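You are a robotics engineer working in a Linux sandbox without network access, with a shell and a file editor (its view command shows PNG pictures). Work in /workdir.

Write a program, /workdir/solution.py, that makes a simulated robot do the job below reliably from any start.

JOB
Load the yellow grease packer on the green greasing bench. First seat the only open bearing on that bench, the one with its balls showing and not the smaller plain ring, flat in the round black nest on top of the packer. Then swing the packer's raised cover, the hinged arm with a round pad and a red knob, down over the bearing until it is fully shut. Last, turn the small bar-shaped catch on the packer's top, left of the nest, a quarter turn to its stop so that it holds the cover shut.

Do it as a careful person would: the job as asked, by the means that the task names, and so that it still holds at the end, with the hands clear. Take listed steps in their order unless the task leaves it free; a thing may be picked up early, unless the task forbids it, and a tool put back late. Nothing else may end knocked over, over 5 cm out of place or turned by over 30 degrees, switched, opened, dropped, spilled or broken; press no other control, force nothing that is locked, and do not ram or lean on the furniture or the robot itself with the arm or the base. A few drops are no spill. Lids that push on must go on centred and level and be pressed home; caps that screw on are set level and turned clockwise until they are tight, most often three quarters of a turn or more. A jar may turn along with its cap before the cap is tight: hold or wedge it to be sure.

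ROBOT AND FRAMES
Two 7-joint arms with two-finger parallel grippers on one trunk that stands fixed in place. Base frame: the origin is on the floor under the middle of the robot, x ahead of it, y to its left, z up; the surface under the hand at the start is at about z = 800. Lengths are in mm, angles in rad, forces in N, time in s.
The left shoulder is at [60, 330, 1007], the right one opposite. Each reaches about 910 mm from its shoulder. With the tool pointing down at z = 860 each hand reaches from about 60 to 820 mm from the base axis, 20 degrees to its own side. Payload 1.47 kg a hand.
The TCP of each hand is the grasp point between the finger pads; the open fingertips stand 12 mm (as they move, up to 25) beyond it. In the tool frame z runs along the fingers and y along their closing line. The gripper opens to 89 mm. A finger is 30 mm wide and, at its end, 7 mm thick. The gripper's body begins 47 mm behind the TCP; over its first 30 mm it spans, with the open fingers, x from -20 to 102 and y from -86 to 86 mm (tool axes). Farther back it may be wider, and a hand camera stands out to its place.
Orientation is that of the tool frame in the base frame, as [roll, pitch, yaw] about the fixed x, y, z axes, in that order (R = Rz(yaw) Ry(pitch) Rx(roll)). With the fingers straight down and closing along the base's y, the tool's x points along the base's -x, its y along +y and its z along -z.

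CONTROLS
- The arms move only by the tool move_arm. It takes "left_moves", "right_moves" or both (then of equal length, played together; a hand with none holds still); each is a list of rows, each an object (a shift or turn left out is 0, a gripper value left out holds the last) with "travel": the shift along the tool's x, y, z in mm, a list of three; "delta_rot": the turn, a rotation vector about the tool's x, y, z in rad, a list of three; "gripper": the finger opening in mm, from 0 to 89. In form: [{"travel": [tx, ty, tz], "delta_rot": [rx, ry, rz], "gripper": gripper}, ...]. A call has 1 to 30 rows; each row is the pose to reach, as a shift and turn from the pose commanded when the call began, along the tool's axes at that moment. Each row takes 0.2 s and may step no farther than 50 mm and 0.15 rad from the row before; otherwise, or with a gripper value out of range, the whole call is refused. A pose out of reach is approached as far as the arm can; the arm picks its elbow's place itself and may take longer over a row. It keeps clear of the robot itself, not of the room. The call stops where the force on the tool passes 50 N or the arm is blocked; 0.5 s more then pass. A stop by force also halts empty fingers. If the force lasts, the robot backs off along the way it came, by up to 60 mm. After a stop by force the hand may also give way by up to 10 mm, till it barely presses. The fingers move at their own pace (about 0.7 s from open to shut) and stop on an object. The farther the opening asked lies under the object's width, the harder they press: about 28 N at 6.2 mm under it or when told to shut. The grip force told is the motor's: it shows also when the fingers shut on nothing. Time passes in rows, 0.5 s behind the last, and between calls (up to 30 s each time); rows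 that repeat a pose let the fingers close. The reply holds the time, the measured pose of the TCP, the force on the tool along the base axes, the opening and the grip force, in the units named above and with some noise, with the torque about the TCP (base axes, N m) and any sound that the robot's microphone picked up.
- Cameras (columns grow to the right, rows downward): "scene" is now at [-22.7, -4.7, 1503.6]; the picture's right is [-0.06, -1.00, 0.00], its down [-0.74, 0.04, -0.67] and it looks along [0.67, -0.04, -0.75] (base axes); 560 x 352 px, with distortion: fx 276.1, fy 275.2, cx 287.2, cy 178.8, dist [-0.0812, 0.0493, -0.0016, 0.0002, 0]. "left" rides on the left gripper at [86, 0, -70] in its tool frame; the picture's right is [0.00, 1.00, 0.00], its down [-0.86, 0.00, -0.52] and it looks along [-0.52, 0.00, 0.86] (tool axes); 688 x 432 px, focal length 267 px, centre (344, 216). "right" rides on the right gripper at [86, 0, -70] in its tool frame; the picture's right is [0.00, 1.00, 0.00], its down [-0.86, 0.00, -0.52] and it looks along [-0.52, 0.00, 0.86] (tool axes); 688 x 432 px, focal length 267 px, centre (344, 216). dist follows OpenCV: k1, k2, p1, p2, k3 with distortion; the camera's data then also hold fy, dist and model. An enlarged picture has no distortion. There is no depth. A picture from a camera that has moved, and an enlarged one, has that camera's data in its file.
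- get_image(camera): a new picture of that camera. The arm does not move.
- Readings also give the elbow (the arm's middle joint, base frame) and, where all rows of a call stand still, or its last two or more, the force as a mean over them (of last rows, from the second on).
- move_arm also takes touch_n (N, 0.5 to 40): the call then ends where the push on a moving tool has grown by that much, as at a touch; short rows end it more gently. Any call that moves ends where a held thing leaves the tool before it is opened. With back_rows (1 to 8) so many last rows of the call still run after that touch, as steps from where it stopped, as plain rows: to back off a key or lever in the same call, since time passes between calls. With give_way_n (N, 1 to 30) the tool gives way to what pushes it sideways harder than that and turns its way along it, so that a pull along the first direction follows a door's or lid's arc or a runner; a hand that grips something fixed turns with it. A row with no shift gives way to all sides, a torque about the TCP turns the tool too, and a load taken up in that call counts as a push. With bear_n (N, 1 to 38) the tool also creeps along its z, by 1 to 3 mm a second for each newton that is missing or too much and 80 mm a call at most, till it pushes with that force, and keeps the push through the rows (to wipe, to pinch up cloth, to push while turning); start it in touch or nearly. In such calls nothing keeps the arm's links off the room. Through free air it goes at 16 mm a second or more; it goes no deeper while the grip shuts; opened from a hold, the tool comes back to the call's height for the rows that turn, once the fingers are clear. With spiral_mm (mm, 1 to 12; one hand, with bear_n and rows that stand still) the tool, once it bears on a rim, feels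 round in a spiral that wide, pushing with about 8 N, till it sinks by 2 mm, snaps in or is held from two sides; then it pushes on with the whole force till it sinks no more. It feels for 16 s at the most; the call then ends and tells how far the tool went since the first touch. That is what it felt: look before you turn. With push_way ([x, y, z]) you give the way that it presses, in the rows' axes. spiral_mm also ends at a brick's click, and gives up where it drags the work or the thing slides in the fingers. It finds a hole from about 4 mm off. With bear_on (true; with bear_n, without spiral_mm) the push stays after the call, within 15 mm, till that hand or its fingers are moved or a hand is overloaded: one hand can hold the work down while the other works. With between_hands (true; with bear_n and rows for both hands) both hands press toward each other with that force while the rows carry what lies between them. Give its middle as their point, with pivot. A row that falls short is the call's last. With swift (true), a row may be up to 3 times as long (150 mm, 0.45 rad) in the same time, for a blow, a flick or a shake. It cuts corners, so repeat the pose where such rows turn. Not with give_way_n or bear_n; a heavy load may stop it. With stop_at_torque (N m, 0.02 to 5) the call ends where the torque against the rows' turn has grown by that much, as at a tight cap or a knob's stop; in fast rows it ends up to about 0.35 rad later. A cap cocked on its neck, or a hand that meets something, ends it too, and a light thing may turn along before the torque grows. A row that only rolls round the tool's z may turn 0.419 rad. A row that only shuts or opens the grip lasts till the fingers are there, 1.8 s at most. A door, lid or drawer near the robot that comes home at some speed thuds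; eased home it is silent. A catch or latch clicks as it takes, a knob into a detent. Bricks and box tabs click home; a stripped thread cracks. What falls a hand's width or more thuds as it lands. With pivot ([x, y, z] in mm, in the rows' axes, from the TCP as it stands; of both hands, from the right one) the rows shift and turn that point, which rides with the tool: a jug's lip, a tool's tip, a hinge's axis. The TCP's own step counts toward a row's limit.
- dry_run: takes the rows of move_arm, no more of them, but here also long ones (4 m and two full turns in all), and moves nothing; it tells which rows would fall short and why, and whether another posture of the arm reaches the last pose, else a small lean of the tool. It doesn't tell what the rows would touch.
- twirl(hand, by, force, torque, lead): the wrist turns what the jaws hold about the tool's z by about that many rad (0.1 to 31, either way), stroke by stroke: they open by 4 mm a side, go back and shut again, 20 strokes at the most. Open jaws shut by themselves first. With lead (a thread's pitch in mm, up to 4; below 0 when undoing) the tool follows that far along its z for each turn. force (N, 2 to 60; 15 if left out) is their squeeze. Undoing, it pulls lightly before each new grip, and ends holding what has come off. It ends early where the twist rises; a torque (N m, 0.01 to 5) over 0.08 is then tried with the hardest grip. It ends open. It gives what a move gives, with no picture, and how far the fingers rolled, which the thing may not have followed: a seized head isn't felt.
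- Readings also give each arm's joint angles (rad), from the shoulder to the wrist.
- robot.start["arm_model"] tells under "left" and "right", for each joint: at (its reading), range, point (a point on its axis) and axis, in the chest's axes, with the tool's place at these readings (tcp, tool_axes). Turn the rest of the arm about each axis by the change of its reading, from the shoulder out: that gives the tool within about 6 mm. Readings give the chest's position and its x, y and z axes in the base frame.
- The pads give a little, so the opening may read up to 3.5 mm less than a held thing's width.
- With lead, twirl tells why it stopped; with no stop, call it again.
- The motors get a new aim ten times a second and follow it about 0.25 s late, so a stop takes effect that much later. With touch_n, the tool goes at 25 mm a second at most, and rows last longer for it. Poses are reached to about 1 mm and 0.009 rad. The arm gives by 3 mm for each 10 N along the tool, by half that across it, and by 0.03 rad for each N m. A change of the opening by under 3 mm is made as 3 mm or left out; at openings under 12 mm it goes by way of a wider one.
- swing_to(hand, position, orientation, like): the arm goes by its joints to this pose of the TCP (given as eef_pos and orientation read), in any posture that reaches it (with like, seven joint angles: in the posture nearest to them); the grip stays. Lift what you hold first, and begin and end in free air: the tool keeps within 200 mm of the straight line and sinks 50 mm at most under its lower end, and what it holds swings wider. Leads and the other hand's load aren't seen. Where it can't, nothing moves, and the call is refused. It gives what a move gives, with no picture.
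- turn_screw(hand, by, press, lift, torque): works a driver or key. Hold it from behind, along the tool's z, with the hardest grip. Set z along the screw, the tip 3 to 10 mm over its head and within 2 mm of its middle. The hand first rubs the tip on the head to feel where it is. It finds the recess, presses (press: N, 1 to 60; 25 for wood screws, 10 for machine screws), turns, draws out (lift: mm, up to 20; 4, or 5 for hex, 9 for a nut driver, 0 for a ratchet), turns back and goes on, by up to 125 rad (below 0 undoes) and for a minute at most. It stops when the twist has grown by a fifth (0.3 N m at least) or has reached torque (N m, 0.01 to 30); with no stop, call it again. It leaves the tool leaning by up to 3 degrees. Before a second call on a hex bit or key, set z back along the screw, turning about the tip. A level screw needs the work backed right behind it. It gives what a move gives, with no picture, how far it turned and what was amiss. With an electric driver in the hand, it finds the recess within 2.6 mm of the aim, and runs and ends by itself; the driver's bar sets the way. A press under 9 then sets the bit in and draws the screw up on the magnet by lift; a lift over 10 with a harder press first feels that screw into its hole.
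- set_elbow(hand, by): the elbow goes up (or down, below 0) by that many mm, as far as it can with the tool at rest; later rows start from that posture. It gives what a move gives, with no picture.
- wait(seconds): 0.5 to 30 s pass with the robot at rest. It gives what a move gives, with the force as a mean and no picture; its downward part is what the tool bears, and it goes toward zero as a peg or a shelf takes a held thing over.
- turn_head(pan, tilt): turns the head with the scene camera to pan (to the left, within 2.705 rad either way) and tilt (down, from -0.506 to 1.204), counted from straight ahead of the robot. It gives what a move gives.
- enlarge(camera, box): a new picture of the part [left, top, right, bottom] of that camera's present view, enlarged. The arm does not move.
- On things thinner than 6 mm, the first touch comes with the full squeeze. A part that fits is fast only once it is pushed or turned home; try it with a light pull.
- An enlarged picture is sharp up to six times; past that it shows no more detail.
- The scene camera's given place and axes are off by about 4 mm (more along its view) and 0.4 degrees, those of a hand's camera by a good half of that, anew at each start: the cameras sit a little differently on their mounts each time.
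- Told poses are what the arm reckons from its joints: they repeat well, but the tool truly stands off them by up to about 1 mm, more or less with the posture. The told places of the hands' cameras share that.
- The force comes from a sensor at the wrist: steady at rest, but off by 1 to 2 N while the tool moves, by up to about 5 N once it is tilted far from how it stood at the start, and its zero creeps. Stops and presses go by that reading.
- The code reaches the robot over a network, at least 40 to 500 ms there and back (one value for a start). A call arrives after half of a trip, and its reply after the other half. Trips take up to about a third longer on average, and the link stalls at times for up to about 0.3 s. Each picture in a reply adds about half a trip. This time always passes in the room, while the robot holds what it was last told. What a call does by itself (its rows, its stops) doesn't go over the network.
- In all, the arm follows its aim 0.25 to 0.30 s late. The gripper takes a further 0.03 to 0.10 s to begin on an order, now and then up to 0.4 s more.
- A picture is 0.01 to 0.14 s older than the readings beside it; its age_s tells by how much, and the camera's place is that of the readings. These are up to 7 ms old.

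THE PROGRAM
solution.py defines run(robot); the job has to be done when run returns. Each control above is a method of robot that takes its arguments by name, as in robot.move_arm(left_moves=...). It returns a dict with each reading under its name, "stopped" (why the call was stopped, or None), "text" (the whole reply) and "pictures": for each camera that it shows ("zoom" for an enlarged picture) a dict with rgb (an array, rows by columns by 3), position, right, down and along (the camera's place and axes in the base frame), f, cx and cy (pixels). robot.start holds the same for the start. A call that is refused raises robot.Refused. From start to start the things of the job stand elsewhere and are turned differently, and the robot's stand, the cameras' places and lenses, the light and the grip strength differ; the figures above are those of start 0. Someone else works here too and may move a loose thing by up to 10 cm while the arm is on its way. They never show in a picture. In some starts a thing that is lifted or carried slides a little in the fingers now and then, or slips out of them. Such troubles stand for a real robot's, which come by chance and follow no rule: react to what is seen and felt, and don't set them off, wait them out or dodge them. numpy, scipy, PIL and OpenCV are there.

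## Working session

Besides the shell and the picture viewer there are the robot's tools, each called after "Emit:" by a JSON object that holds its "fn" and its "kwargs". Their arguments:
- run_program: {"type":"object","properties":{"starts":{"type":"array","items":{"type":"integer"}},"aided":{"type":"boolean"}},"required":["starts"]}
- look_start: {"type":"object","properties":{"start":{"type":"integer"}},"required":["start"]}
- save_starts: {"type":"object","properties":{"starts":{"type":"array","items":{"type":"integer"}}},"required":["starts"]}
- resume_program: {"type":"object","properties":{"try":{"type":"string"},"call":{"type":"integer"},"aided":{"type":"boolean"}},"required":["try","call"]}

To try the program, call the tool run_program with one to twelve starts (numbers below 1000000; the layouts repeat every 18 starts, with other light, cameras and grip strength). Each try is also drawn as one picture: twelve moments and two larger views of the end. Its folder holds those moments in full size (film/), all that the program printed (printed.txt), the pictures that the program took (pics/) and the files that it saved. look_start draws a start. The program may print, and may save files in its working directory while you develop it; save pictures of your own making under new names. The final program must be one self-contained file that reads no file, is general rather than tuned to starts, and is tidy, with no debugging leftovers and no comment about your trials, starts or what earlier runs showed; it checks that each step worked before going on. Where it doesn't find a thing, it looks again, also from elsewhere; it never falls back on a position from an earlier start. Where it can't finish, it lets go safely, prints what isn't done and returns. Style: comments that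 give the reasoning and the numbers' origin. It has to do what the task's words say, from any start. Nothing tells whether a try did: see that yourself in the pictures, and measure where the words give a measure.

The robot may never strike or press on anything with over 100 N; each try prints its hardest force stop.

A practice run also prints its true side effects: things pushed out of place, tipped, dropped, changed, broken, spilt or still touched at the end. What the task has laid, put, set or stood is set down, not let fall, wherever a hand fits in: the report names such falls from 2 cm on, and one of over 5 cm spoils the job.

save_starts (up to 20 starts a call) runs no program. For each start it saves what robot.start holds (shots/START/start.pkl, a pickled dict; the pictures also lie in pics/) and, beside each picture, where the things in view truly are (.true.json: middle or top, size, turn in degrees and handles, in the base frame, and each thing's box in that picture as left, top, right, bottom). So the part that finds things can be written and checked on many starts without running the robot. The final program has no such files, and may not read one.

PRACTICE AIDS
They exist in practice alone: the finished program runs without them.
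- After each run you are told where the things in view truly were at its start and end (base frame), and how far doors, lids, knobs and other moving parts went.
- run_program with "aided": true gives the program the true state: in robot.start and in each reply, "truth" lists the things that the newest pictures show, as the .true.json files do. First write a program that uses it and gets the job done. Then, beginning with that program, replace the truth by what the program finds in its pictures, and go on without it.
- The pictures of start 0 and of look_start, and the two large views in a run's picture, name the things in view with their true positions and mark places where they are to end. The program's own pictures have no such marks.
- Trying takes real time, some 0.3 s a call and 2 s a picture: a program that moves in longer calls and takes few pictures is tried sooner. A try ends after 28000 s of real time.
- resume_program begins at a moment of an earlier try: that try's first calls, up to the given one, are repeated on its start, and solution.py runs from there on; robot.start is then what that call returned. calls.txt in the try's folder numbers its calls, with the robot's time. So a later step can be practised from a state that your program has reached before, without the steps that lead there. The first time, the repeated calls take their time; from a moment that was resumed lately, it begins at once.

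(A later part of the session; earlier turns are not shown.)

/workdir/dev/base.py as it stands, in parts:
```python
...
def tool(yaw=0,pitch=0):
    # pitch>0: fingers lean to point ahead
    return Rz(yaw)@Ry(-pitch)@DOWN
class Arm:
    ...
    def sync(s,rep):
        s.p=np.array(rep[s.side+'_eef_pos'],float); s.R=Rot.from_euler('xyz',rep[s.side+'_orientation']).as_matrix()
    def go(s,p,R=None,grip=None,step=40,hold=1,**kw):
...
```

View /workdir/runs/002_start0/pics/006_left.png

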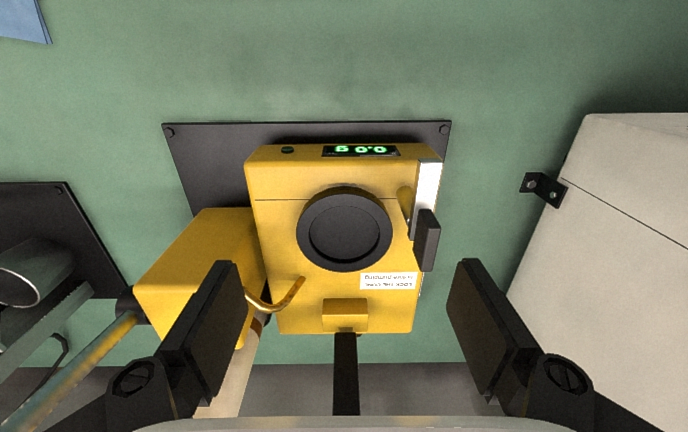

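View /workdir/runs/002_start0/pics/009_left.png

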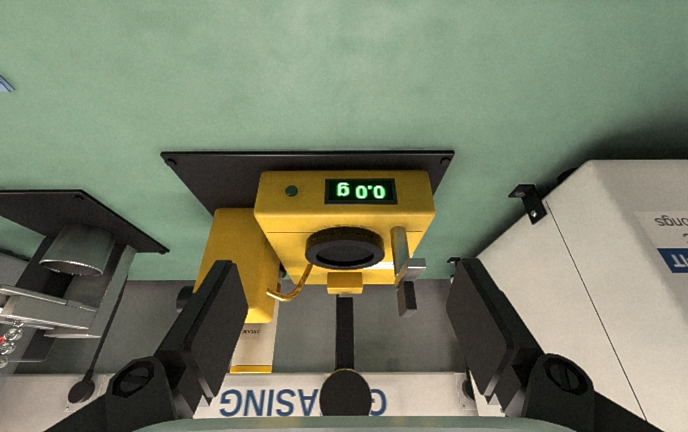

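View /workdir/runs/002_start0/pics/007_zoom.png

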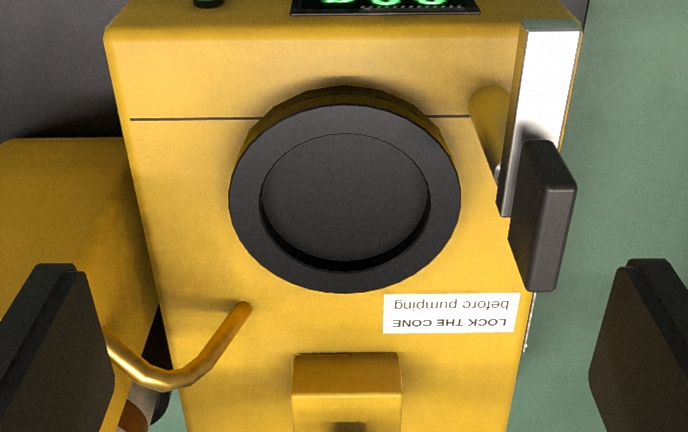

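View /workdir/runs/002_start0/pics/019_zoom.png

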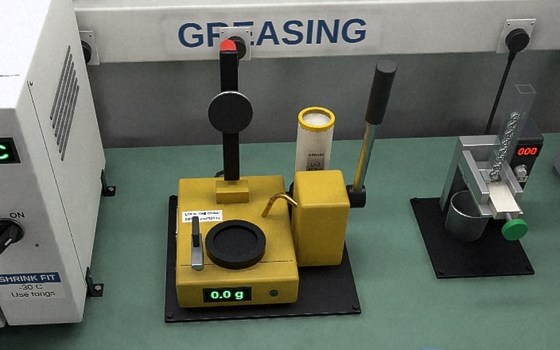

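View /workdir/runs/002_start0/pics/016_left.png

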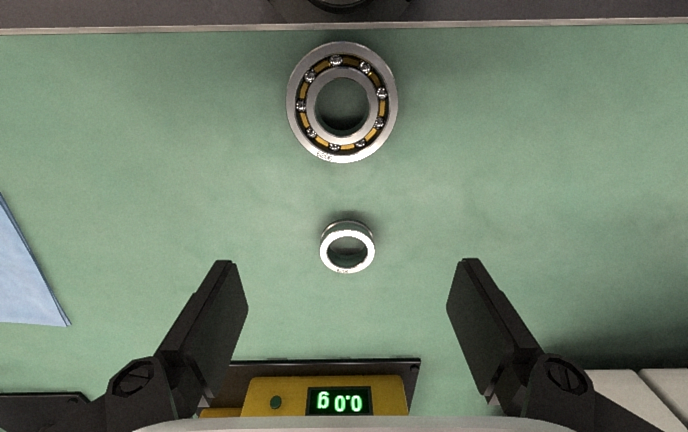

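View /workdir/runs/002_start0/film.png

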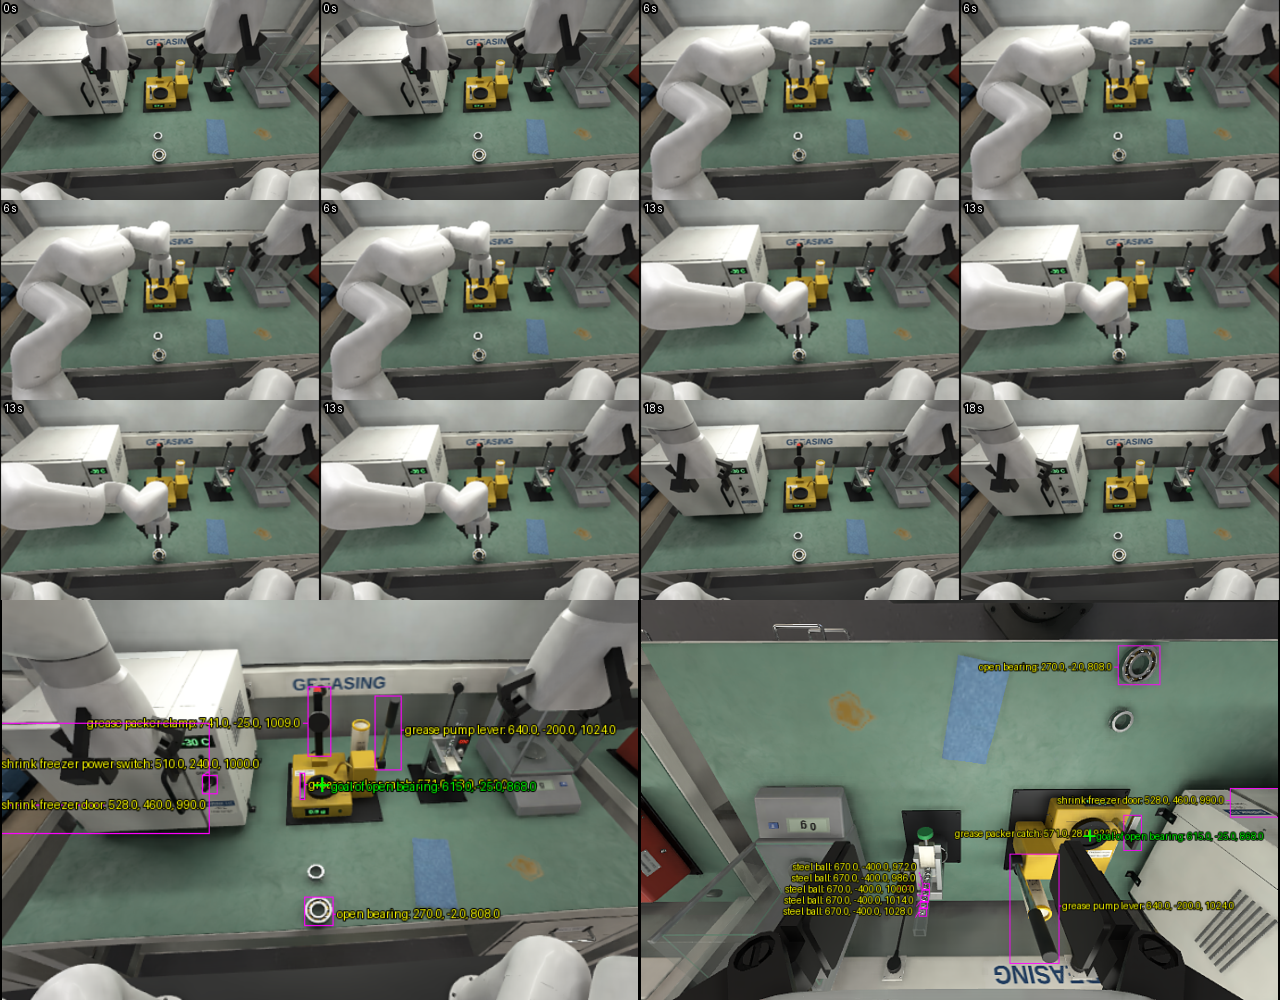

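```bash
cd /workdir; cat dev/base.py > solution.py; cat >> solution.py <<'EOF'
def run(robot):
    L=Arm(robot,'left'); R=Arm(robot,'right')
    L.go([300,330,1280],tool())
    R.go([500,-100,1200],tool(0.3,0.6))
    robot.get_image(camera='right')
    R.go([660,-60,1180],tool(0.4,0.9))
    robot.get_image(camera='right')
    robot.enlarge(camera='right',box=[244,60,544,248])
    R.go([700,-160,1200],tool(1.0,0.9))
    robot.get_image(camera='right')
    robot.enlarge(camera='right',box=[194,60,494,248])
    R.go([560,-100,1150],tool(0.8,0.5))
    robot.get_image(camera='right')
    R.go([560,-60,1000],tool(1.2,0.2))
    robot.get_image(camera='right')
    robot.enlarge(camera='right',box=[194,100,494,288])
    R.go([590,-25,960],tool(0,0))
    robot.get_image(camera='right')
    robot.enlarge(camera='right',box=[244,120,484,270])
    R.go([480,-25,930],tool(0,0.6))
    robot.get_image(camera='right')
    robot.enlarge(camera='right',box=[244,120,484,270])
    R.go([480,60,1000],tool(0.5,0.5))
    robot.get_image(camera='right')
    R.go([400,60,1100],tool(0.5,0.8))
    robot.get_image(camera='right')
    R.go([300,-330,1280],tool())
    robot.get_image(camera='scene')
EOF
```

```text
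(no output)
```

Emit:
{"fn": "run_program", "kwargs": {"starts": [7], "aided": true}}

```text
start 7: the program ran to its end; ended at 25 s after 26 calls; force stops 0; side effects: none; picture: runs/003_start7/film.png
truly, at the start (base frame, mm): open bearing middle [660.0, 143.0, 808.0], turned 155.0 degrees; grease packer nest top [615.0, -25.0, 868.0], turned -90.0 degrees; grease packer clamp middle [741.0, -25.0, 1009.0], turned to 95.0 degrees (shut 0.0, open 95.0); grease packer catch middle [571.0, 28.0, 922.0], turned to 90.0 degrees (shut 0.0, open 90.0); grease pump lever middle [640.0, -200.0, 1024.0], turned to -0.0 degrees (shut 0.0, open 50.0); shrink freezer power switch middle [510.0, 240.0, 1000.0], turned to 90.0 degrees (shut 0.0, open 90.0); steel ball middle [670.0, -400.0, 1028.0], turned 90.0 degrees; grease rag middle [360.0, -298.0, 801.0], its own corners [[270.0, -232.0, 801.0], [271.0, -233.0, 803.0], [466.0, -272.0, 802.0], [466.0, -269.0, 801.0]], 53% lying open; steel ball middle [670.0, -400.0, 1014.0], turned 90.0 degrees; steel ball middle [670.0, -400.0, 1000.0], turned 90.0 degrees
truly, at the end (base frame, mm): open bearing middle [660.0, 143.0, 808.0], turned 155.0 degrees; grease packer nest top [615.0, -25.0, 868.0], turned -90.0 degrees; grease packer clamp middle [741.0, -25.0, 1009.0], turned to 95.0 degrees (shut 0.0, open 95.0); grease packer catch middle [571.0, 28.0, 922.0], turned to 90.0 degrees (shut 0.0, open 90.0); shrink freezer power switch middle [510.0, 240.0, 1000.0], turned to 90.0 degrees (shut 0.0, open 90.0); shrink freezer door middle [528.0, 460.0, 990.0], turned to 0.0 degrees (shut 0.0, open 115.0); grease pump lever middle [640.0, -200.0, 1024.0], turned to -0.0 degrees (shut 0.0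, open 50.0)
truly, parts that move: grease packer clamp turns from 0 (shut) to 95 (open) degrees: 95 at the start, 95 to 95 on the way, 95 at the end; grease packer catch turns from 0 (shut) to 90 (open) degrees: 90 at the start, 90 to 90 on the way, 90 at the end; grease pump lever turns from 0 (shut) to 50 (open) degrees: -0 at the start, -0 to -0 on the way, -0 at the end; shrink freezer power switch turns from 0 (shut) to 90 (open) degrees: 90 at the start, 90 to 90 on the way, 90 at the end; shrink freezer door turns from 0 (shut) to 115 (open) degrees: 0 at the start, 0 to 0 on the way, 0 at the end; ball dispenser plunger slides from 0 (shut) to 23 (open) mm: -0 at the start, -0 to -0 on the way, -0 at the end; inner ring turns from 0 (shut) to 360 (open) degrees: 0 at the start, 0 to 0 on the way, 0 at the end; inner ring turns from 0 (shut) to 360 (open) degrees: 0 at the start, 0 to 0 on the way, 0 at the end
left go [ 300.  330. 1280.] -> [300.0, 330.4, 1280.5] [-3.14, 0.0, 3.141] F [-0.2, -0.1, -0.3] w 88.8 None t 1.9
right go [ 500. -100. 1200.] -> [499.7, -99.8, 1199.9] [3.14, 0.601, -2.845] F [-0.5, -1.3, 0.2] w 88.8 None t 3.9
right go [ 660.  -60. 1180.] -> [661.0, -60.1, 1178.8] [-3.138, 0.895, -2.74] F [-0.3, -2.0, -0.3] w 88.8 None t 6.5
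right go [ 700. -160. 1200.] -> [688.8, -131.9, 1194.6] [-3.14, 0.906, -2.307] F [-0.7, -1.7, -1.6] w 88.8 None t 8.6
right go [ 560. -100. 1150.] -> [559.5, -98.6, 1150.5] [-3.136, 0.496, -2.344] F [-0.8, -0.5, -0.7] w 88.8 None t 10.6
right go [ 560.  -60. 1000.] -> [558.9, -65.9, 1026.4] [-3.133, 0.255, -2.012] F [-0.3, -0.9, -0.3] w 88.8 None t 12.4
right go [590. -25. 960.] -> [589.6, -25.1, 959.1] [-3.14, -0.005, 3.141] F [0.0, 0.3, 0.2] w 88.8 None t 15.5
right go [480. -25. 930.] -> [480.1, -25.7, 929.9] [3.142, 0.599, -3.134] F [0.2, -1.7, 0.1] w 88.8 None t 17.9
right go [ 480.   60. 1000.] -> [480.8, 60.1, 1001.0] [3.135, 0.503, -2.649] F [-0.1, -1.0, -0.7] w 88.8 None t 19.9
right go [ 400.   60. 1100.] -> [399.9, 60.2, 1099.1] [-3.138, 0.799, -2.641] F [-0.3, -1.6, -0.7] w 88.8 None t 21.8
right go [ 300. -330. 1280.] -> [299.7, -329.3, 1280.6] [-3.136, 0.002, -3.14] F [-0.1, -0.2, 0.1] w 88.8 None t 25.2
```

```bash
cd /workdir; ls runs/003_start7/pics | grep png; cat > dev/mont.py <<'EOF'
import sys, numpy as np
from PIL import Image, ImageDraw
out=sys.argv[1]; cols=int(sys.argv[2]); fs=sys.argv[3:]
ims=[Image.open(f).convert('RGB') for f in fs]
W=max(i.width for i in ims); H=max(i.height for i in ims)
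rows=(len(ims)+cols-1)//cols
M=Image.new('RGB',(W*cols,H*rows))
for k,(i,f) in enumerate(zip(ims,fs)):
    ImageDraw.Draw(i).text((4,4),'/'.join(f.split('/')[-3::2]),fill=(255,0,255))
    M.paste(i,(W*(k%cols),H*(k//cols)))
M.save(out)
EOF
cd runs/003_start7/pics; fs=($(ls *.png | grep -v ^000)); cd /workdir; python3 dev/mont.py pics/m1.png 2 $(for f in ${fs[@]:0:6}; do echo runs/003_start7/pics/$f; done);  python3 dev/mont.py pics/m2.png 2 $(for f in ${fs[@]:6:8}; do echo runs/003_start7/pics/$f; done)
```

```text
000_left.png
000_right.png
000_scene.png
003_right.png
006_right.png
007_zoom.png
009_right.png
010_zoom.png
012_right.png
015_right.png
016_zoom.png
018_right.png
019_zoom.png
022_right.png
023_zoom.png
025_right.png
027_right.png
030_scene.png
```

View /workdir/pics/m1.png

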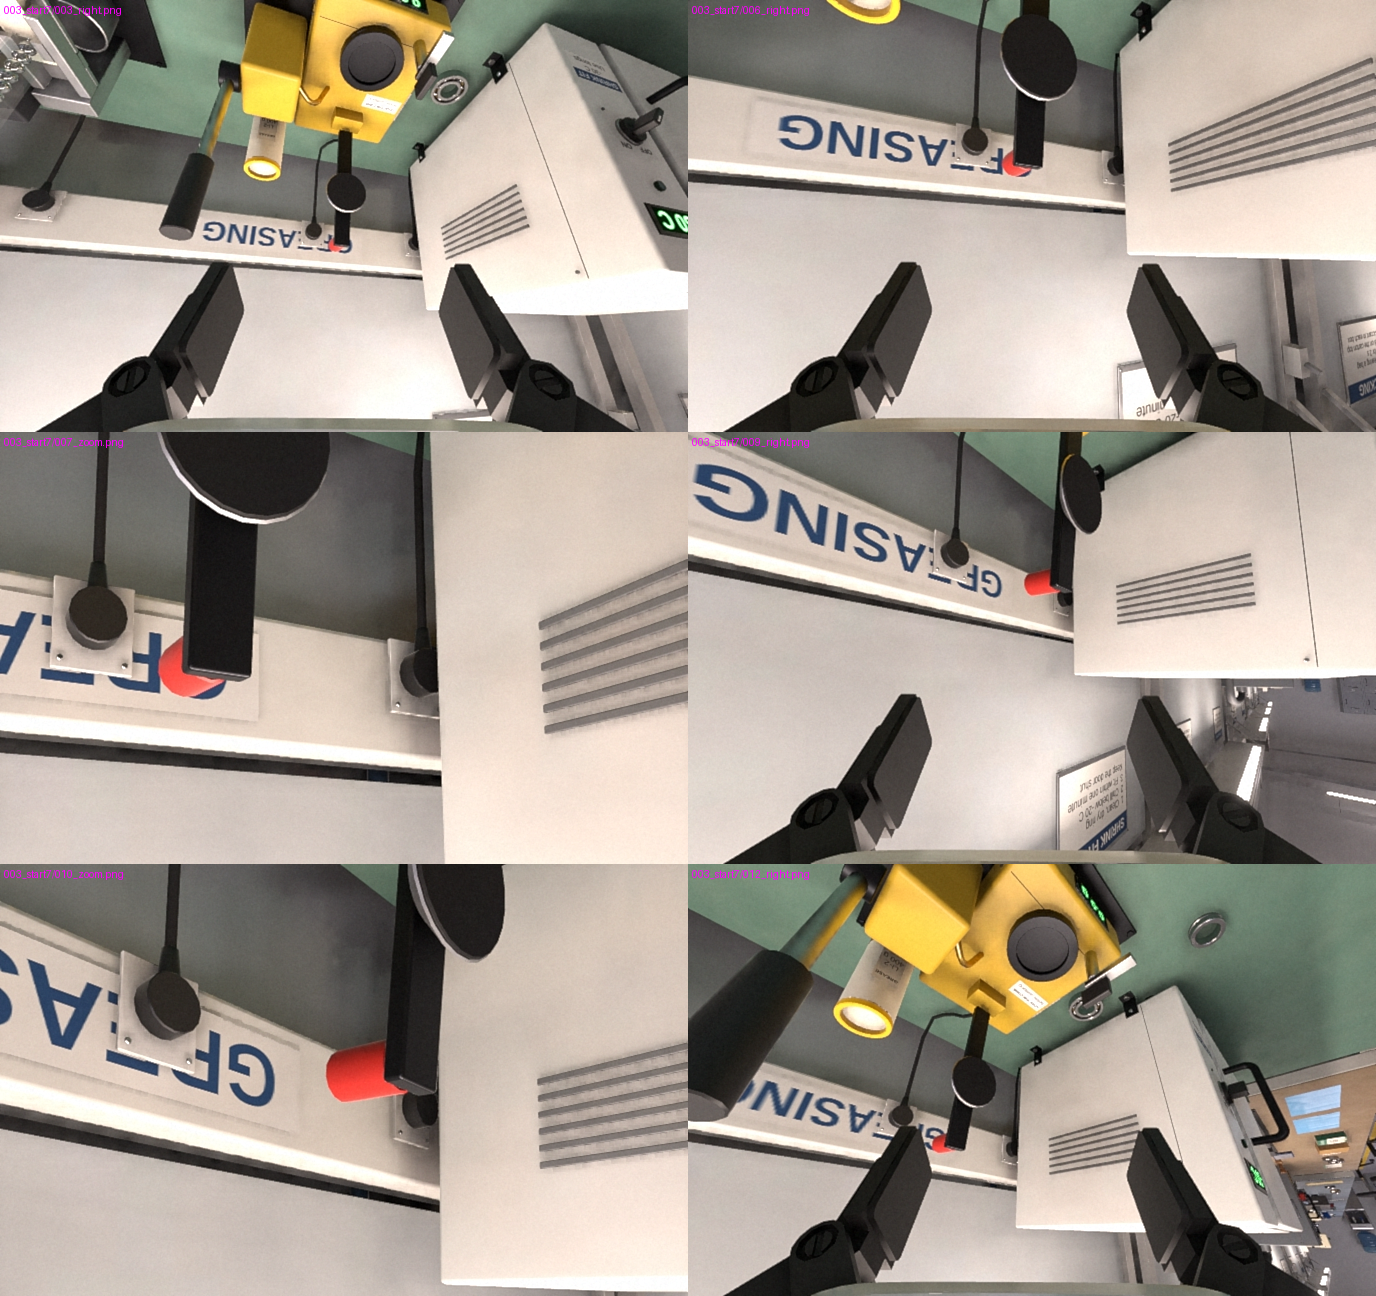

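View /workdir/pics/m2.png

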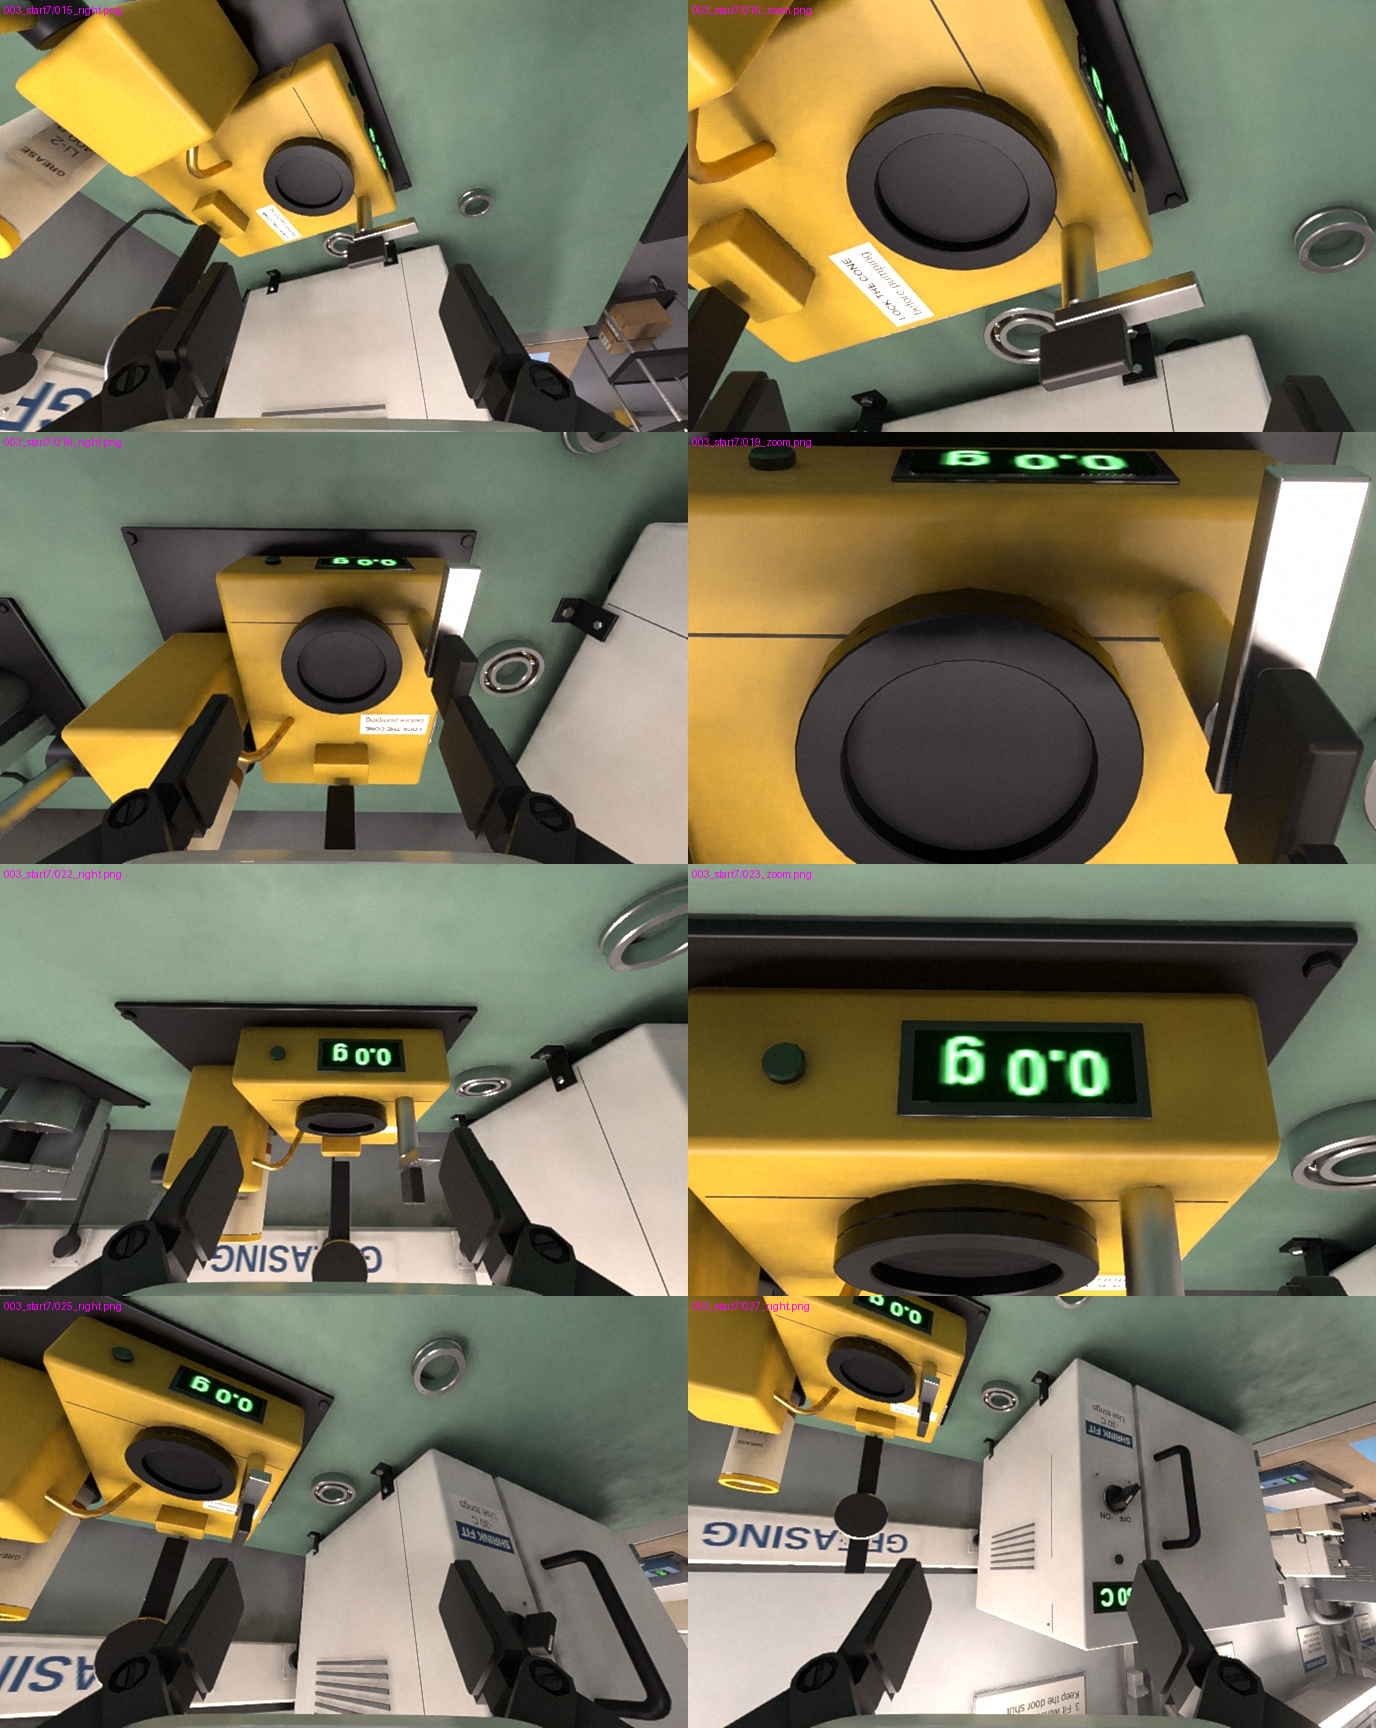

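```bash
cd /workdir; cat > dev/geo.py <<'EOF'
import json, numpy as np, cv2
from PIL import Image
def load(f):
    d=json.load(open(f+'.json')); 
    for k in ('position','right','down','along'): d[k]=np.array(d[k],float)
    d['rgb']=np.array(Image.open(f+'.png').convert('RGB')); return d
def ray(p,u,v):
    x=(u-p['cx'])/p['f']; y=(v-p['cy'])/p.get('fy',p['f'])
    if 'dist' in p:
        K=np.array([[p['f'],0,p['cx']],[0,p['fy'],p['cy']],[0,0,1.]])
        x,y=cv2.undistortPoints(np.array([[[u,v]]],float),K,np.array(p['dist'],float))[0,0]
    d=p['along']+x*p['right']+y*p['down']; return d/np.linalg.norm(d)
def onz(p,u,v,z,ax=2):
    d=ray(p,u,v); return p['position']+d*(z-p['position'][ax])/d[ax]
def tri(*obs):
    A=np.zeros((3,3)); b=np.zeros(3)
    for p,u,v in obs:
        d=ray(p,u,v); M=np.eye(3)-np.outer(d,d); A+=M; b+=M@p['position']
    X=np.linalg.solve(A,b)
    return X.round(1),[round(float(np.linalg.norm(np.cross(X-p['position'],ray(p,u,v)))),1) for p,u,v in obs]
def proj(p,X):
    X=np.asarray(X,float)-p['position']; z=X@p['along']; x=X@p['right']/z; y=X@p['down']/z
    if 'dist' in p:
        k1,k2,p1,p2,k3=p['dist']; r=x*x+y*y; g=1+k1*r+k2*r*r+k3*r**3
        x,y=x*g+2*p1*x*y+p2*(r+2*x*x), y*g+p1*(r+2*y*y)+2*p2*x*y
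    return np.stack([p['cx']+p['f']*x,p['cy']+p.get('fy',p['f'])*y],-1)
EOF
cat > /tmp/a.py <<'EOF'
import sys; sys.path.insert(0,'dev')
from geo import *
np.set_printoptions(suppress=True,precision=1)
P=lambda n:load('runs/003_start7/pics/'+n)
p3,p6,p7,p9,p10,p12,p15,p16,p18,p19,p22,p23,p25,p27=[P(n) for n in '003_right 006_right 007_zoom 009_right 010_zoom 012_right 015_right 016_zoom 018_right 019_zoom 022_right 023_zoom 025_right 027_right'.split()]
print('freezer front bottom corner',tri((p25,433,1449-1296),(p27,1078-688,1359-1296),(p3,543,24)))
print('freezer front top corner',tri((p27,1087-688,1649-1296),(p12,1270-688,1233-864)))
print('freezer back top',tri((p27,977-688,1606-1296),(p12,1017-688,1226-864),(p3,427,309),(p6,1128-688,254)))
print('seam',onz(p18,609,607-432,812),onz(p18,651,524-432,812))
print('bracket',onz(p18,553,613-432,803),onz(p18,563,598-432,803),onz(p25,372,1470-1296,803),onz(p25,308,1537-1296,803))
print('plate',onz(p18,122,527-432,804),onz(p18,476,531-432,804))
print('body top front',tri((p18,217,574-432),(p22,233,1080-864)),tri((p23,1279-688,1148-864),(p16,1153-688,250)))
print('body back',onz(p18,266,783-432,860),onz(p18,419,783-432,860),onz(p16,790-688,361,860))
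print('bar tip',tri((p19,1282-688,477-432),(p16,1195-688,282)),tri((p19,1368-688,479-432),(p16,1203-688,305)))
print('bar tip bottom',tri((p19,1268-688,466-432),(p16,1191-688,272)))
print('bar back',tri((p19,1218-688,792-432),(p16,1057-688,318)))
print('wing',tri((p19,1310-688,750-432),(p16,1128-688,362)), onz(p16,1043-688,383,943),onz(p16,1130-688,372,943),onz(p19,1360-688,748-432,943))
print('nest outer',[onz(p19,u-688,v-432,876) for u,v in ((795,757),(1143,757),(970,614))],[onz(p16,u-688,v,876) for u,v in ((847,180),(1057,196),(950,108),(955,269))])
print('nest inner',[onz(p19,u-688,v-432,876) for u,v in ((840,757),(1098,757),(970,660),(970,852))],[onz(p16,u-688,v,876) for u,v in ((875,185),(1029,195),(950,133),(955,243))])
print('arm tip',tri((p7,187,672-432),(p10,408,1082-864)),tri((p7,250,678-432),(p10,437,1088-864)),tri((p7,183,667-432),(p10,386,1076-864)))
print('knob end',onz(p10,330,1072-864,-25,1),onz(p10,342,1101-864,-25,1),onz(p10,340,1047-864,-25,1))
print('pad',tri((p6,1040-688,55),(p9,1083-688,494-432),(p3,346,191),(p27,861-688,1515-1296)),onz(p6,1002-688,50,722,0),onz(p6,1077-688,60,722,0))
print('lever top',tri((p3,177,232),(p12,706-688,1105-864)))
print('cartridge top',tri((p3,262,168),(p12,863-688,1016-864)))
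print('pump box',tri((p15,216,147),(p18,193,730-432)),tri((p15,17,85),(p18,63,737-432)))
print('wall duct',tri((p7,98,620-432),(p10,167,1008-864)))
print('switch',tri((p3,662,117),(p27,1139-688,1490-1296)))
print('handle',tri((p27,1190-688,1450-1296),(p25,585,1555-1296)), tri((p27,1197-688,1543-1296),(p25,672,1712-1296)))
EOF
python3 /tmp/a.py
```

```text
freezer front bottom corner (array([528.2, 196.7, 818.8]), [0.1, 0.5, 0.6])
freezer front top corner (array([ 528.7,  194.3, 1164.3]), [4.6, 4.6])
freezer back top (array([ 880.9,  191.1, 1157.3]), [3.8, 1.5, 1.5, 4.2])
seam [593.3 206.6 812. ] [527.1 204.4 812. ]
bracket [602.9 167.6 803. ] [588.4 170.7 803. ] [604.9 169.8 803. ] [834.1 172.8 803. ]
plate [ 530.2 -198.9  804. ] [533.   78.5 804. ]
body top front (array([ 552.3, -107.9,  857.4]), [0.0, 0.0]) (array([552.7,  55.3, 858.8]), [0.3, 0.3])
body back [ 775.  -108.6  860. ] [774.4  55.  860. ] [774.6  51.3 860. ]
bar tip (array([533.5,  20.7, 916.4]), [0.2, 0.2]) (array([533.6,  32.7, 918.1]), [0.5, 0.5])
bar tip bottom (array([533.6,  20.4, 911. ]), [0.7, 0.7])
bar back (array([590.6,  20.3, 915.6]), [1.1, 1.1])
wing (array([563.4,  21.2, 943.8]), [0.1, 0.1]) [597.   21.5 943. ] [564.9  28.4 943. ] [563.7  28.5 943. ]
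nest outer [array([611.2, -69.1, 876. ]), array([611.1,  16.4, 876. ]), array([573.1, -26. , 876. ])] [array([649.8, -51.8, 876. ]), array([576.4,  -8.5, 876. ]), array([595.3, -62.6, 876. ]), array([636.4,  11.1, 876. ])]
nest inner [array([611.2, -58.1, 876. ]), array([611.1,   5.3, 876. ]), array([584.4, -26. , 876. ]), array([641.7, -26.2, 876. ])] [array([641., -45., 876.]), array([586.6, -13.9, 876. ]), array([600.8, -53.4, 876. ]), array([628. ,  -3.2, 876. ])]
arm tip (array([ 741.6,  -39.4, 1094.4]), [0.4, 0.4]) (array([ 745.2,  -15.5, 1090.9]), [0.9, 0.9]) (array([ 753.7,  -36.8, 1088.5]), [0.3, 0.3])
knob end [ 794.2  -25.  1073.5] [ 787.   -25.  1088.2] [ 788.3  -25.  1063.8]
pad (array([ 726.2,  -26. , 1010.9]), [1.3, 1.0, 0.7, 1.5]) [ 722.   -55.6 1020.6] [ 722.     4.8 1009.7]
lever top (array([ 591.6, -190.8, 1143.6]), [0.8, 0.8])
cartridge top (array([ 760.7, -152. ,  970.7]), [0.7, 0.7])
pump box (array([ 625.5, -111.1,  925.4]), [2.4, 2.4]) (array([ 631.9, -175. ,  950.7]), [21.7, 21.7])
wall duct (array([ 907.1,  -38.7, 1011.5]), [0.2, 0.2])
switch (array([501.4, 257.2, 994.5]), [1.6, 1.6])
handle (array([499.9, 366. , 919. ]), [1.0, 1.0]) (array([ 481.3,  321.7, 1051.7]), [1.0, 1.0])
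```

```bash
cd /workdir; cat dev/base.py > solution.py; cat >> solution.py <<'EOF'
def run(robot):
    L=Arm(robot,'left'); R=Arm(robot,'right')
    L.go([250,400,1280],tool())
    robot.turn_head(pan=0,tilt=0.15)
    log=[]
    for yaw,g in ((0,89),(0,70),(0,0),(np.pi/2,70),(-np.pi/2,70)):
        if yaw<0: R.go([400,-10,1330],tool(0),grip=g,hold=4)
        rep=R.go([400,-10,1330],tool(yaw),grip=g,hold=4)
        robot.enlarge(camera='scene',box=[100,40,480,280]); print(rep['right_joint angles'],rep['right_elbow'],[ (k,v) for k,v in rep.items() if 'allow' in k])
        robot.get_image(camera='right')
    R.go([400,-150,1000],tool(0))
    for g in (89,76,68,58.5,40,22,8,0):
        R.go([400,-150,840],tool(0),grip=g,hold=4)
        rep=R.go([400,-150,805],tool(0),step=3,touch_n=3,hold=0)
        rep=robot.wait(seconds=0.5); R.sync(rep); print('TOUCH',g,rep['right_gripper_width'],rep['right_eef_pos'],rep['right_contact_force'])
        R.go([400,-150,840],tool(0))
    print(rep['text'])
    r=robot.dry_run(right_moves=[dict(travel=[-300,300,-100])]); print(r)
EOF
```

```text
(no output)
```

Emit:
{"fn": "run_program", "kwargs": {"starts": [0]}}

```text
start 0: the program ran to its end; ended at 68 s after 52 calls; force stops 0; side effects: none; picture: runs/004_start0/film.png
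truly, at the start (base frame, mm): open bearing middle [270.0, -2.0, 808.0], turned 67.0 degrees; grease packer nest top [615.0, -25.0, 868.0], turned -90.0 degrees; grease packer clamp middle [741.0, -25.0, 1009.0], turned to 95.0 degrees (shut 0.0, open 95.0); grease packer catch middle [571.0, 28.0, 922.0], turned to 90.0 degrees (shut 0.0, open 90.0); shrink freezer power switch middle [510.0, 240.0, 1000.0], turned to 90.0 degrees (shut 0.0, open 90.0); inner ring middle [370.0, 0.0, 808.0], turned 78.0 degrees; inner ring middle [270.0, -2.0, 808.0], turned to -0.0 degrees (shut 0.0, open 360.0); shrink freezer door middle [528.0, 460.0, 990.0], turned to 0.0 degrees (shut 0.0, open 115.0); grease pump lever middle [640.0, -200.0, 1024.0], turned to -0.0 degrees (shut 0.0, open 50.0)
truly, at the end (base frame, mm): open bearing middle [270.0, -2.0, 808.0], turned 67.0 degrees; grease packer nest top [615.0, -25.0, 868.0], turned -90.0 degrees; grease packer clamp middle [741.0, -25.0, 1009.0], turned to 95.0 degrees (shut 0.0, open 95.0); grease packer catch middle [571.0, 28.0, 922.0], turned to 90.0 degrees (shut 0.0, open 90.0); inner ring middle [370.0, 0.0, 808.0], turned 78.0 degrees; grease rag middle [360.0, -298.0, 801.0], its own corners [[270.0, -232.0, 801.0], [271.0, -233.0, 803.0], [466.0, -272.0, 802.0], [466.0, -269.0, 801.0]], 53% lying open; inner ring middle [270.0, -2.0, 808.0], turned to -0.0 degrees (shut 0.0, open 360.0); grease pump lever middle [640.0, -200.0, 1024.0], turned to -0.0 degrees (shut 0.0, open 50.0); ball dispenser plunger middle [629.0, -400.0, 918.0], slid to -0.0 (shut 0.0, open 23.0); grease cartridge middle [751.0, -150.0, 895.0], turned -90.0 degrees; steel ball cup middle [688.0, -392.0, 834.0], turned 90.0 degrees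; steel ball middle [670.0, -400.0, 931.0], turned 90.0 degrees; steel ball middle [670.0, -400.0, 945.0], turned 90.0 degrees; steel ball middle [670.0, -400.0, 959.0], turned 90.0 degrees; steel ball middle [670.0, -400.0, 972.0], turned 90.0 degrees; steel ball middle [670.0, -400.0, 986.0], turned 90.0 degrees
truly, parts that move: grease packer clamp turns from 0 (shut) to 95 (open) degrees: 95 at the start, 95 to 95 on the way, 95 at the end; grease packer catch turns from 0 (shut) to 90 (open) degrees: 90 at the start, 90 to 90 on the way, 90 at the end; shrink freezer power switch turns from 0 (shut) to 90 (open) degrees: 90 at the start, 90 to 90 on the way, 90 at the end; inner ring turns from 0 (shut) to 360 (open) degrees: -0 at the start, -0 to -0 on the way, -0 at the end; shrink freezer door turns from 0 (shut) to 115 (open) degrees: 0 at the start, 0 to 0 on the way, 0 at the end; grease pump lever turns from 0 (shut) to 50 (open) degrees: -0 at the start, -0 to -0 on the way, -0 at the end; ball dispenser plunger slides from 0 (shut) to 23 (open) mm: -0 at the start, -0 to -0 on the way, -0 at the end
ow lies on the row's line, as far along as the tool got t 53.5
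TOUCH 22 21.8 [400.3, -150.4, 825.4] [0.0, 0.0, 0.2]
right go [ 400. -150.  840.] -> [399.6, -149.4, 839.9] [-3.14, -0.002, -3.14] F [0.0, 0.1, -0.2] w 21.8 None t 55.7
right go [ 400. -150.  840.] -> [400.9, -150.5, 839.9] [-3.138, -0.002, -3.14] F [0.2, 0.2, -0.2] w 8.1 None t 57.4
right go [ 400. -150.  805.] -> [400.0, -150.4, 825.3] [-3.138, -0.002, -3.14] F [-0.4, -0.2, 0.7] w 8.1 stopped in row 7 (right hand): the force on the tool changed by as much as was asked; the commanded pose now lies on the row's line, as far along as the tool got t 59.5
TOUCH 8 8.1 [400.1, -150.3, 825.3] [0.0, 0.1, 0.1]
right go [ 400. -150.  840.] -> [400.1, -150.2, 839.9] [3.14, 0.004, -3.137] F [-0.1, 0.0, -0.1] w 8.1 None t 61.8
right go [ 400. -150.  840.] -> [400.2, -150.2, 839.8] [3.14, 0.004, 3.138] F [0.2, 0.0, -0.2] w 0.0 None t 63.5
right go [ 400. -150.  805.] -> [400.2, -149.7, 824.7] [-3.141, 0.002, 3.138] F [0.0, 0.0, 0.1] w 0.0 stopped in row 7 (right hand): the force on the tool changed by as much as was asked; the commanded pose now lies on the row's line, as far along as the tool got t 65.6
TOUCH 0 0.0 [400.3, -149.7, 824.7] [0.0, 0.1, 0.1]
right go [ 400. -150.  840.] -> [400.0, -149.8, 839.7] [3.14, -0.005, -3.136] F [0.1, 0.1, -0.1] w 0.0 None t 67.9
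t: 66.8
left_eef_pos: [250.0, 400.2, 1280.1]
left_orientation: [-3.138, 0.0, -3.142]
left_contact_force: [-0.1, 0.3, 0.1]
left_mean force: [-0.12, 0.33, 0.0]
left_ft_torque: [-0.03, -0.01, 0.0]
left_gripper_width: 88.8
left_grip_force: 0.1
left_joint angles: [0.92, -0.787, -0.403, 1.567, -0.372, 2.281, -2.765]
left_elbow: [-29.0, 479.9, 1247.9]
right_eef_pos: [400.3, -149.7, 824.7]
right_orientation: [3.14, 0.004, 3.138]
right_contact_force: [0.0, 0.1, 0.1]
right_mean force: [0.01, 0.12, 0.13]
right_ft_torque: [0.0, 0.0, 0.0]
right_gripper_width: 0.0
right_grip_force: 22.5
right_joint angles: [0.613, -0.031, -0.126, 2.541, -0.007, 0.628, -2.644]
right_elbow: [98.8, -311.0, 1302.0]
chest position: [-0.2, -0.2, 1007.0]
chest axes: [[1.0, 0.0, 0.0], [0.0, 1.0, 0.0], [0.0, 0.0, 1.0]]
head pan, tilt: [0.002, 0.152]
{'stopped': None, 'text': 'right hand would fall short: row 1 (row 1: the arm is stretched; short by 99.0 mm and 0.0 rad; no clear posture reaches the last pose from here)', 'right hand would fall short': 'row 1 (row 1: the arm is stretched; short by 99.0 mm and 0.0 rad; no clear posture reaches the last pose from here)', 'pictures': {}}
```

```bash
cd /workdir; grep -E "TOUCH|allow" runs/004_start0/printed.txt | cut -c1-200; grep "805" runs/004_start0/printed.txt | cut -c1-130; python3 dev/mont.py pics/m1.png 3 runs/004_start0/pics/*zoom.png; ls runs/004_start0/pics/*zoom.png; cat runs/004_start0/pics/*zoom.json | head -c 400
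```

```text
[0.799, 0.38, -0.173, 0.374, 0.094, 2.389, -2.435] [176.0, -224.1, 1259.8] [("right joints allow a turn about the tool's z of", [5.585, -0.698])]
[0.799, 0.379, -0.173, 0.375, 0.094, 2.389, -2.435] [175.0, -223.9, 1260.1] [("right joints allow a turn about the tool's z of", [5.585, -0.698])]
[0.798, 0.386, -0.173, 0.368, 0.094, 2.389, -2.435] [177.0, -223.0, 1259.0] [("right joints allow a turn about the tool's z of", [5.585, -0.698])]
[0.789, 0.363, -0.131, 0.41, 0.068, 2.368, -2.489] [173.0, -226.2, 1262.1] [("right joints allow a turn about the tool's z of", [5.585, -0.524])]
[0.785, 0.398, -0.133, 0.356, 0.077, 2.382, -2.361] [179.0, -220.9, 1257.0] [("right joints allow a turn about the tool's z of", [5.585, -0.698])]
TOUCH 89 88.8 [400.3, -149.6, 812.6] [-0.1, 0.1, 0.1]
TOUCH 76 75.8 [400.4, -149.8, 817.1] [-0.1, -0.4, 0.7]
TOUCH 68 68.1 [400.3, -150.0, 819.6] [0.1, -0.3, 0.7]
TOUCH 58.5 58.1 [400.2, -149.7, 822.0] [-0.1, 0.1, 0.2]
TOUCH 40 40.0 [399.8, -150.0, 824.5] [-0.2, -0.1, 0.4]
TOUCH 22 21.8 [400.3, -150.4, 825.4] [0.0, 0.0, 0.2]
TOUCH 8 8.1 [400.1, -150.3, 825.3] [0.0, 0.1, 0.1]
TOUCH 0 0.0 [400.3, -149.7, 824.7] [0.0, 0.1, 0.1]
right go [ 400. -150.  805.] -> [400.3, -149.6, 812.6] [-3.141, -0.005, -3.141] F [0.0, 0.0, 0.3] w 88.8 stopped in row 12 (right 
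right go [ 400. -150.  805.] -> [400.4, -149.9, 817.1] [3.141, 0.002, -3.14] F [-0.2, -0.4, 0.9] w 75.8 stopped in row 10 (right h
right go [ 400. -150.  805.] -> [400.4, -150.0, 819.6] [3.141, 0.0, -3.14] F [-0.1, -0.3, 0.9] w 68.1 stopped in row 9 (right hand
right go [ 400. -150.  805.] -> [400.1, -149.6, 822.0] [3.136, -0.002, -3.141] F [-0.3, 0.2, 0.5] w 58.1 stopped in row 8 (right h
right go [ 400. -150.  805.] -> [399.8, -150.1, 824.5] [-3.14, -0.002, -3.14] F [-0.1, -0.3, 0.6] w 40.0 stopped in row 7 (right h
right go [ 400. -150.  805.] -> [400.2, -150.4, 825.4] [3.137, -0.002, -3.141] F [-0.1, 0.0, 0.4] w 21.8 stopped in row 7 (right h
right go [ 400. -150.  805.] -> [400.0, -150.4, 825.3] [-3.138, -0.002, -3.14] F [-0.4, -0.2, 0.7] w 8.1 stopped in row 7 (right h
right go [ 400. -150.  805.] -> [400.2, -149.7, 824.7] [-3.141, 0.002, 3.138] F [0.0, 0.0, 0.1] w 0.0 stopped in row 7 (right hand
runs/004_start0/pics/005_zoom.png
runs/004_start0/pics/008_zoom.png
runs/004_start0/pics/011_zoom.png
runs/004_start0/pics/014_zoom.png
runs/004_start0/pics/019_zoom.png
{"position": [-8.0, 0.1, 1565.9], "right": [0.0011, -1.0, 0.0], "down": [-0.1511, -0.0002, -0.9885], "along": [0.9885, 0.001, -0.1511], "f": 388.4, "cx": 275.8, "cy": 201.8, "age_s": 0.029}{"position": [-8.0, 0.1, 1565.9], "right": [0.001, -1.0, 0.0], "down": [-0.1511, -0.0002, -0.9885], "along": [0.9885, 0.001, -0.1511], "f": 388.4, "cx": 275.8, "cy": 201.8, "age_s": 0.024}{"position": [-8.0, 0.1
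```

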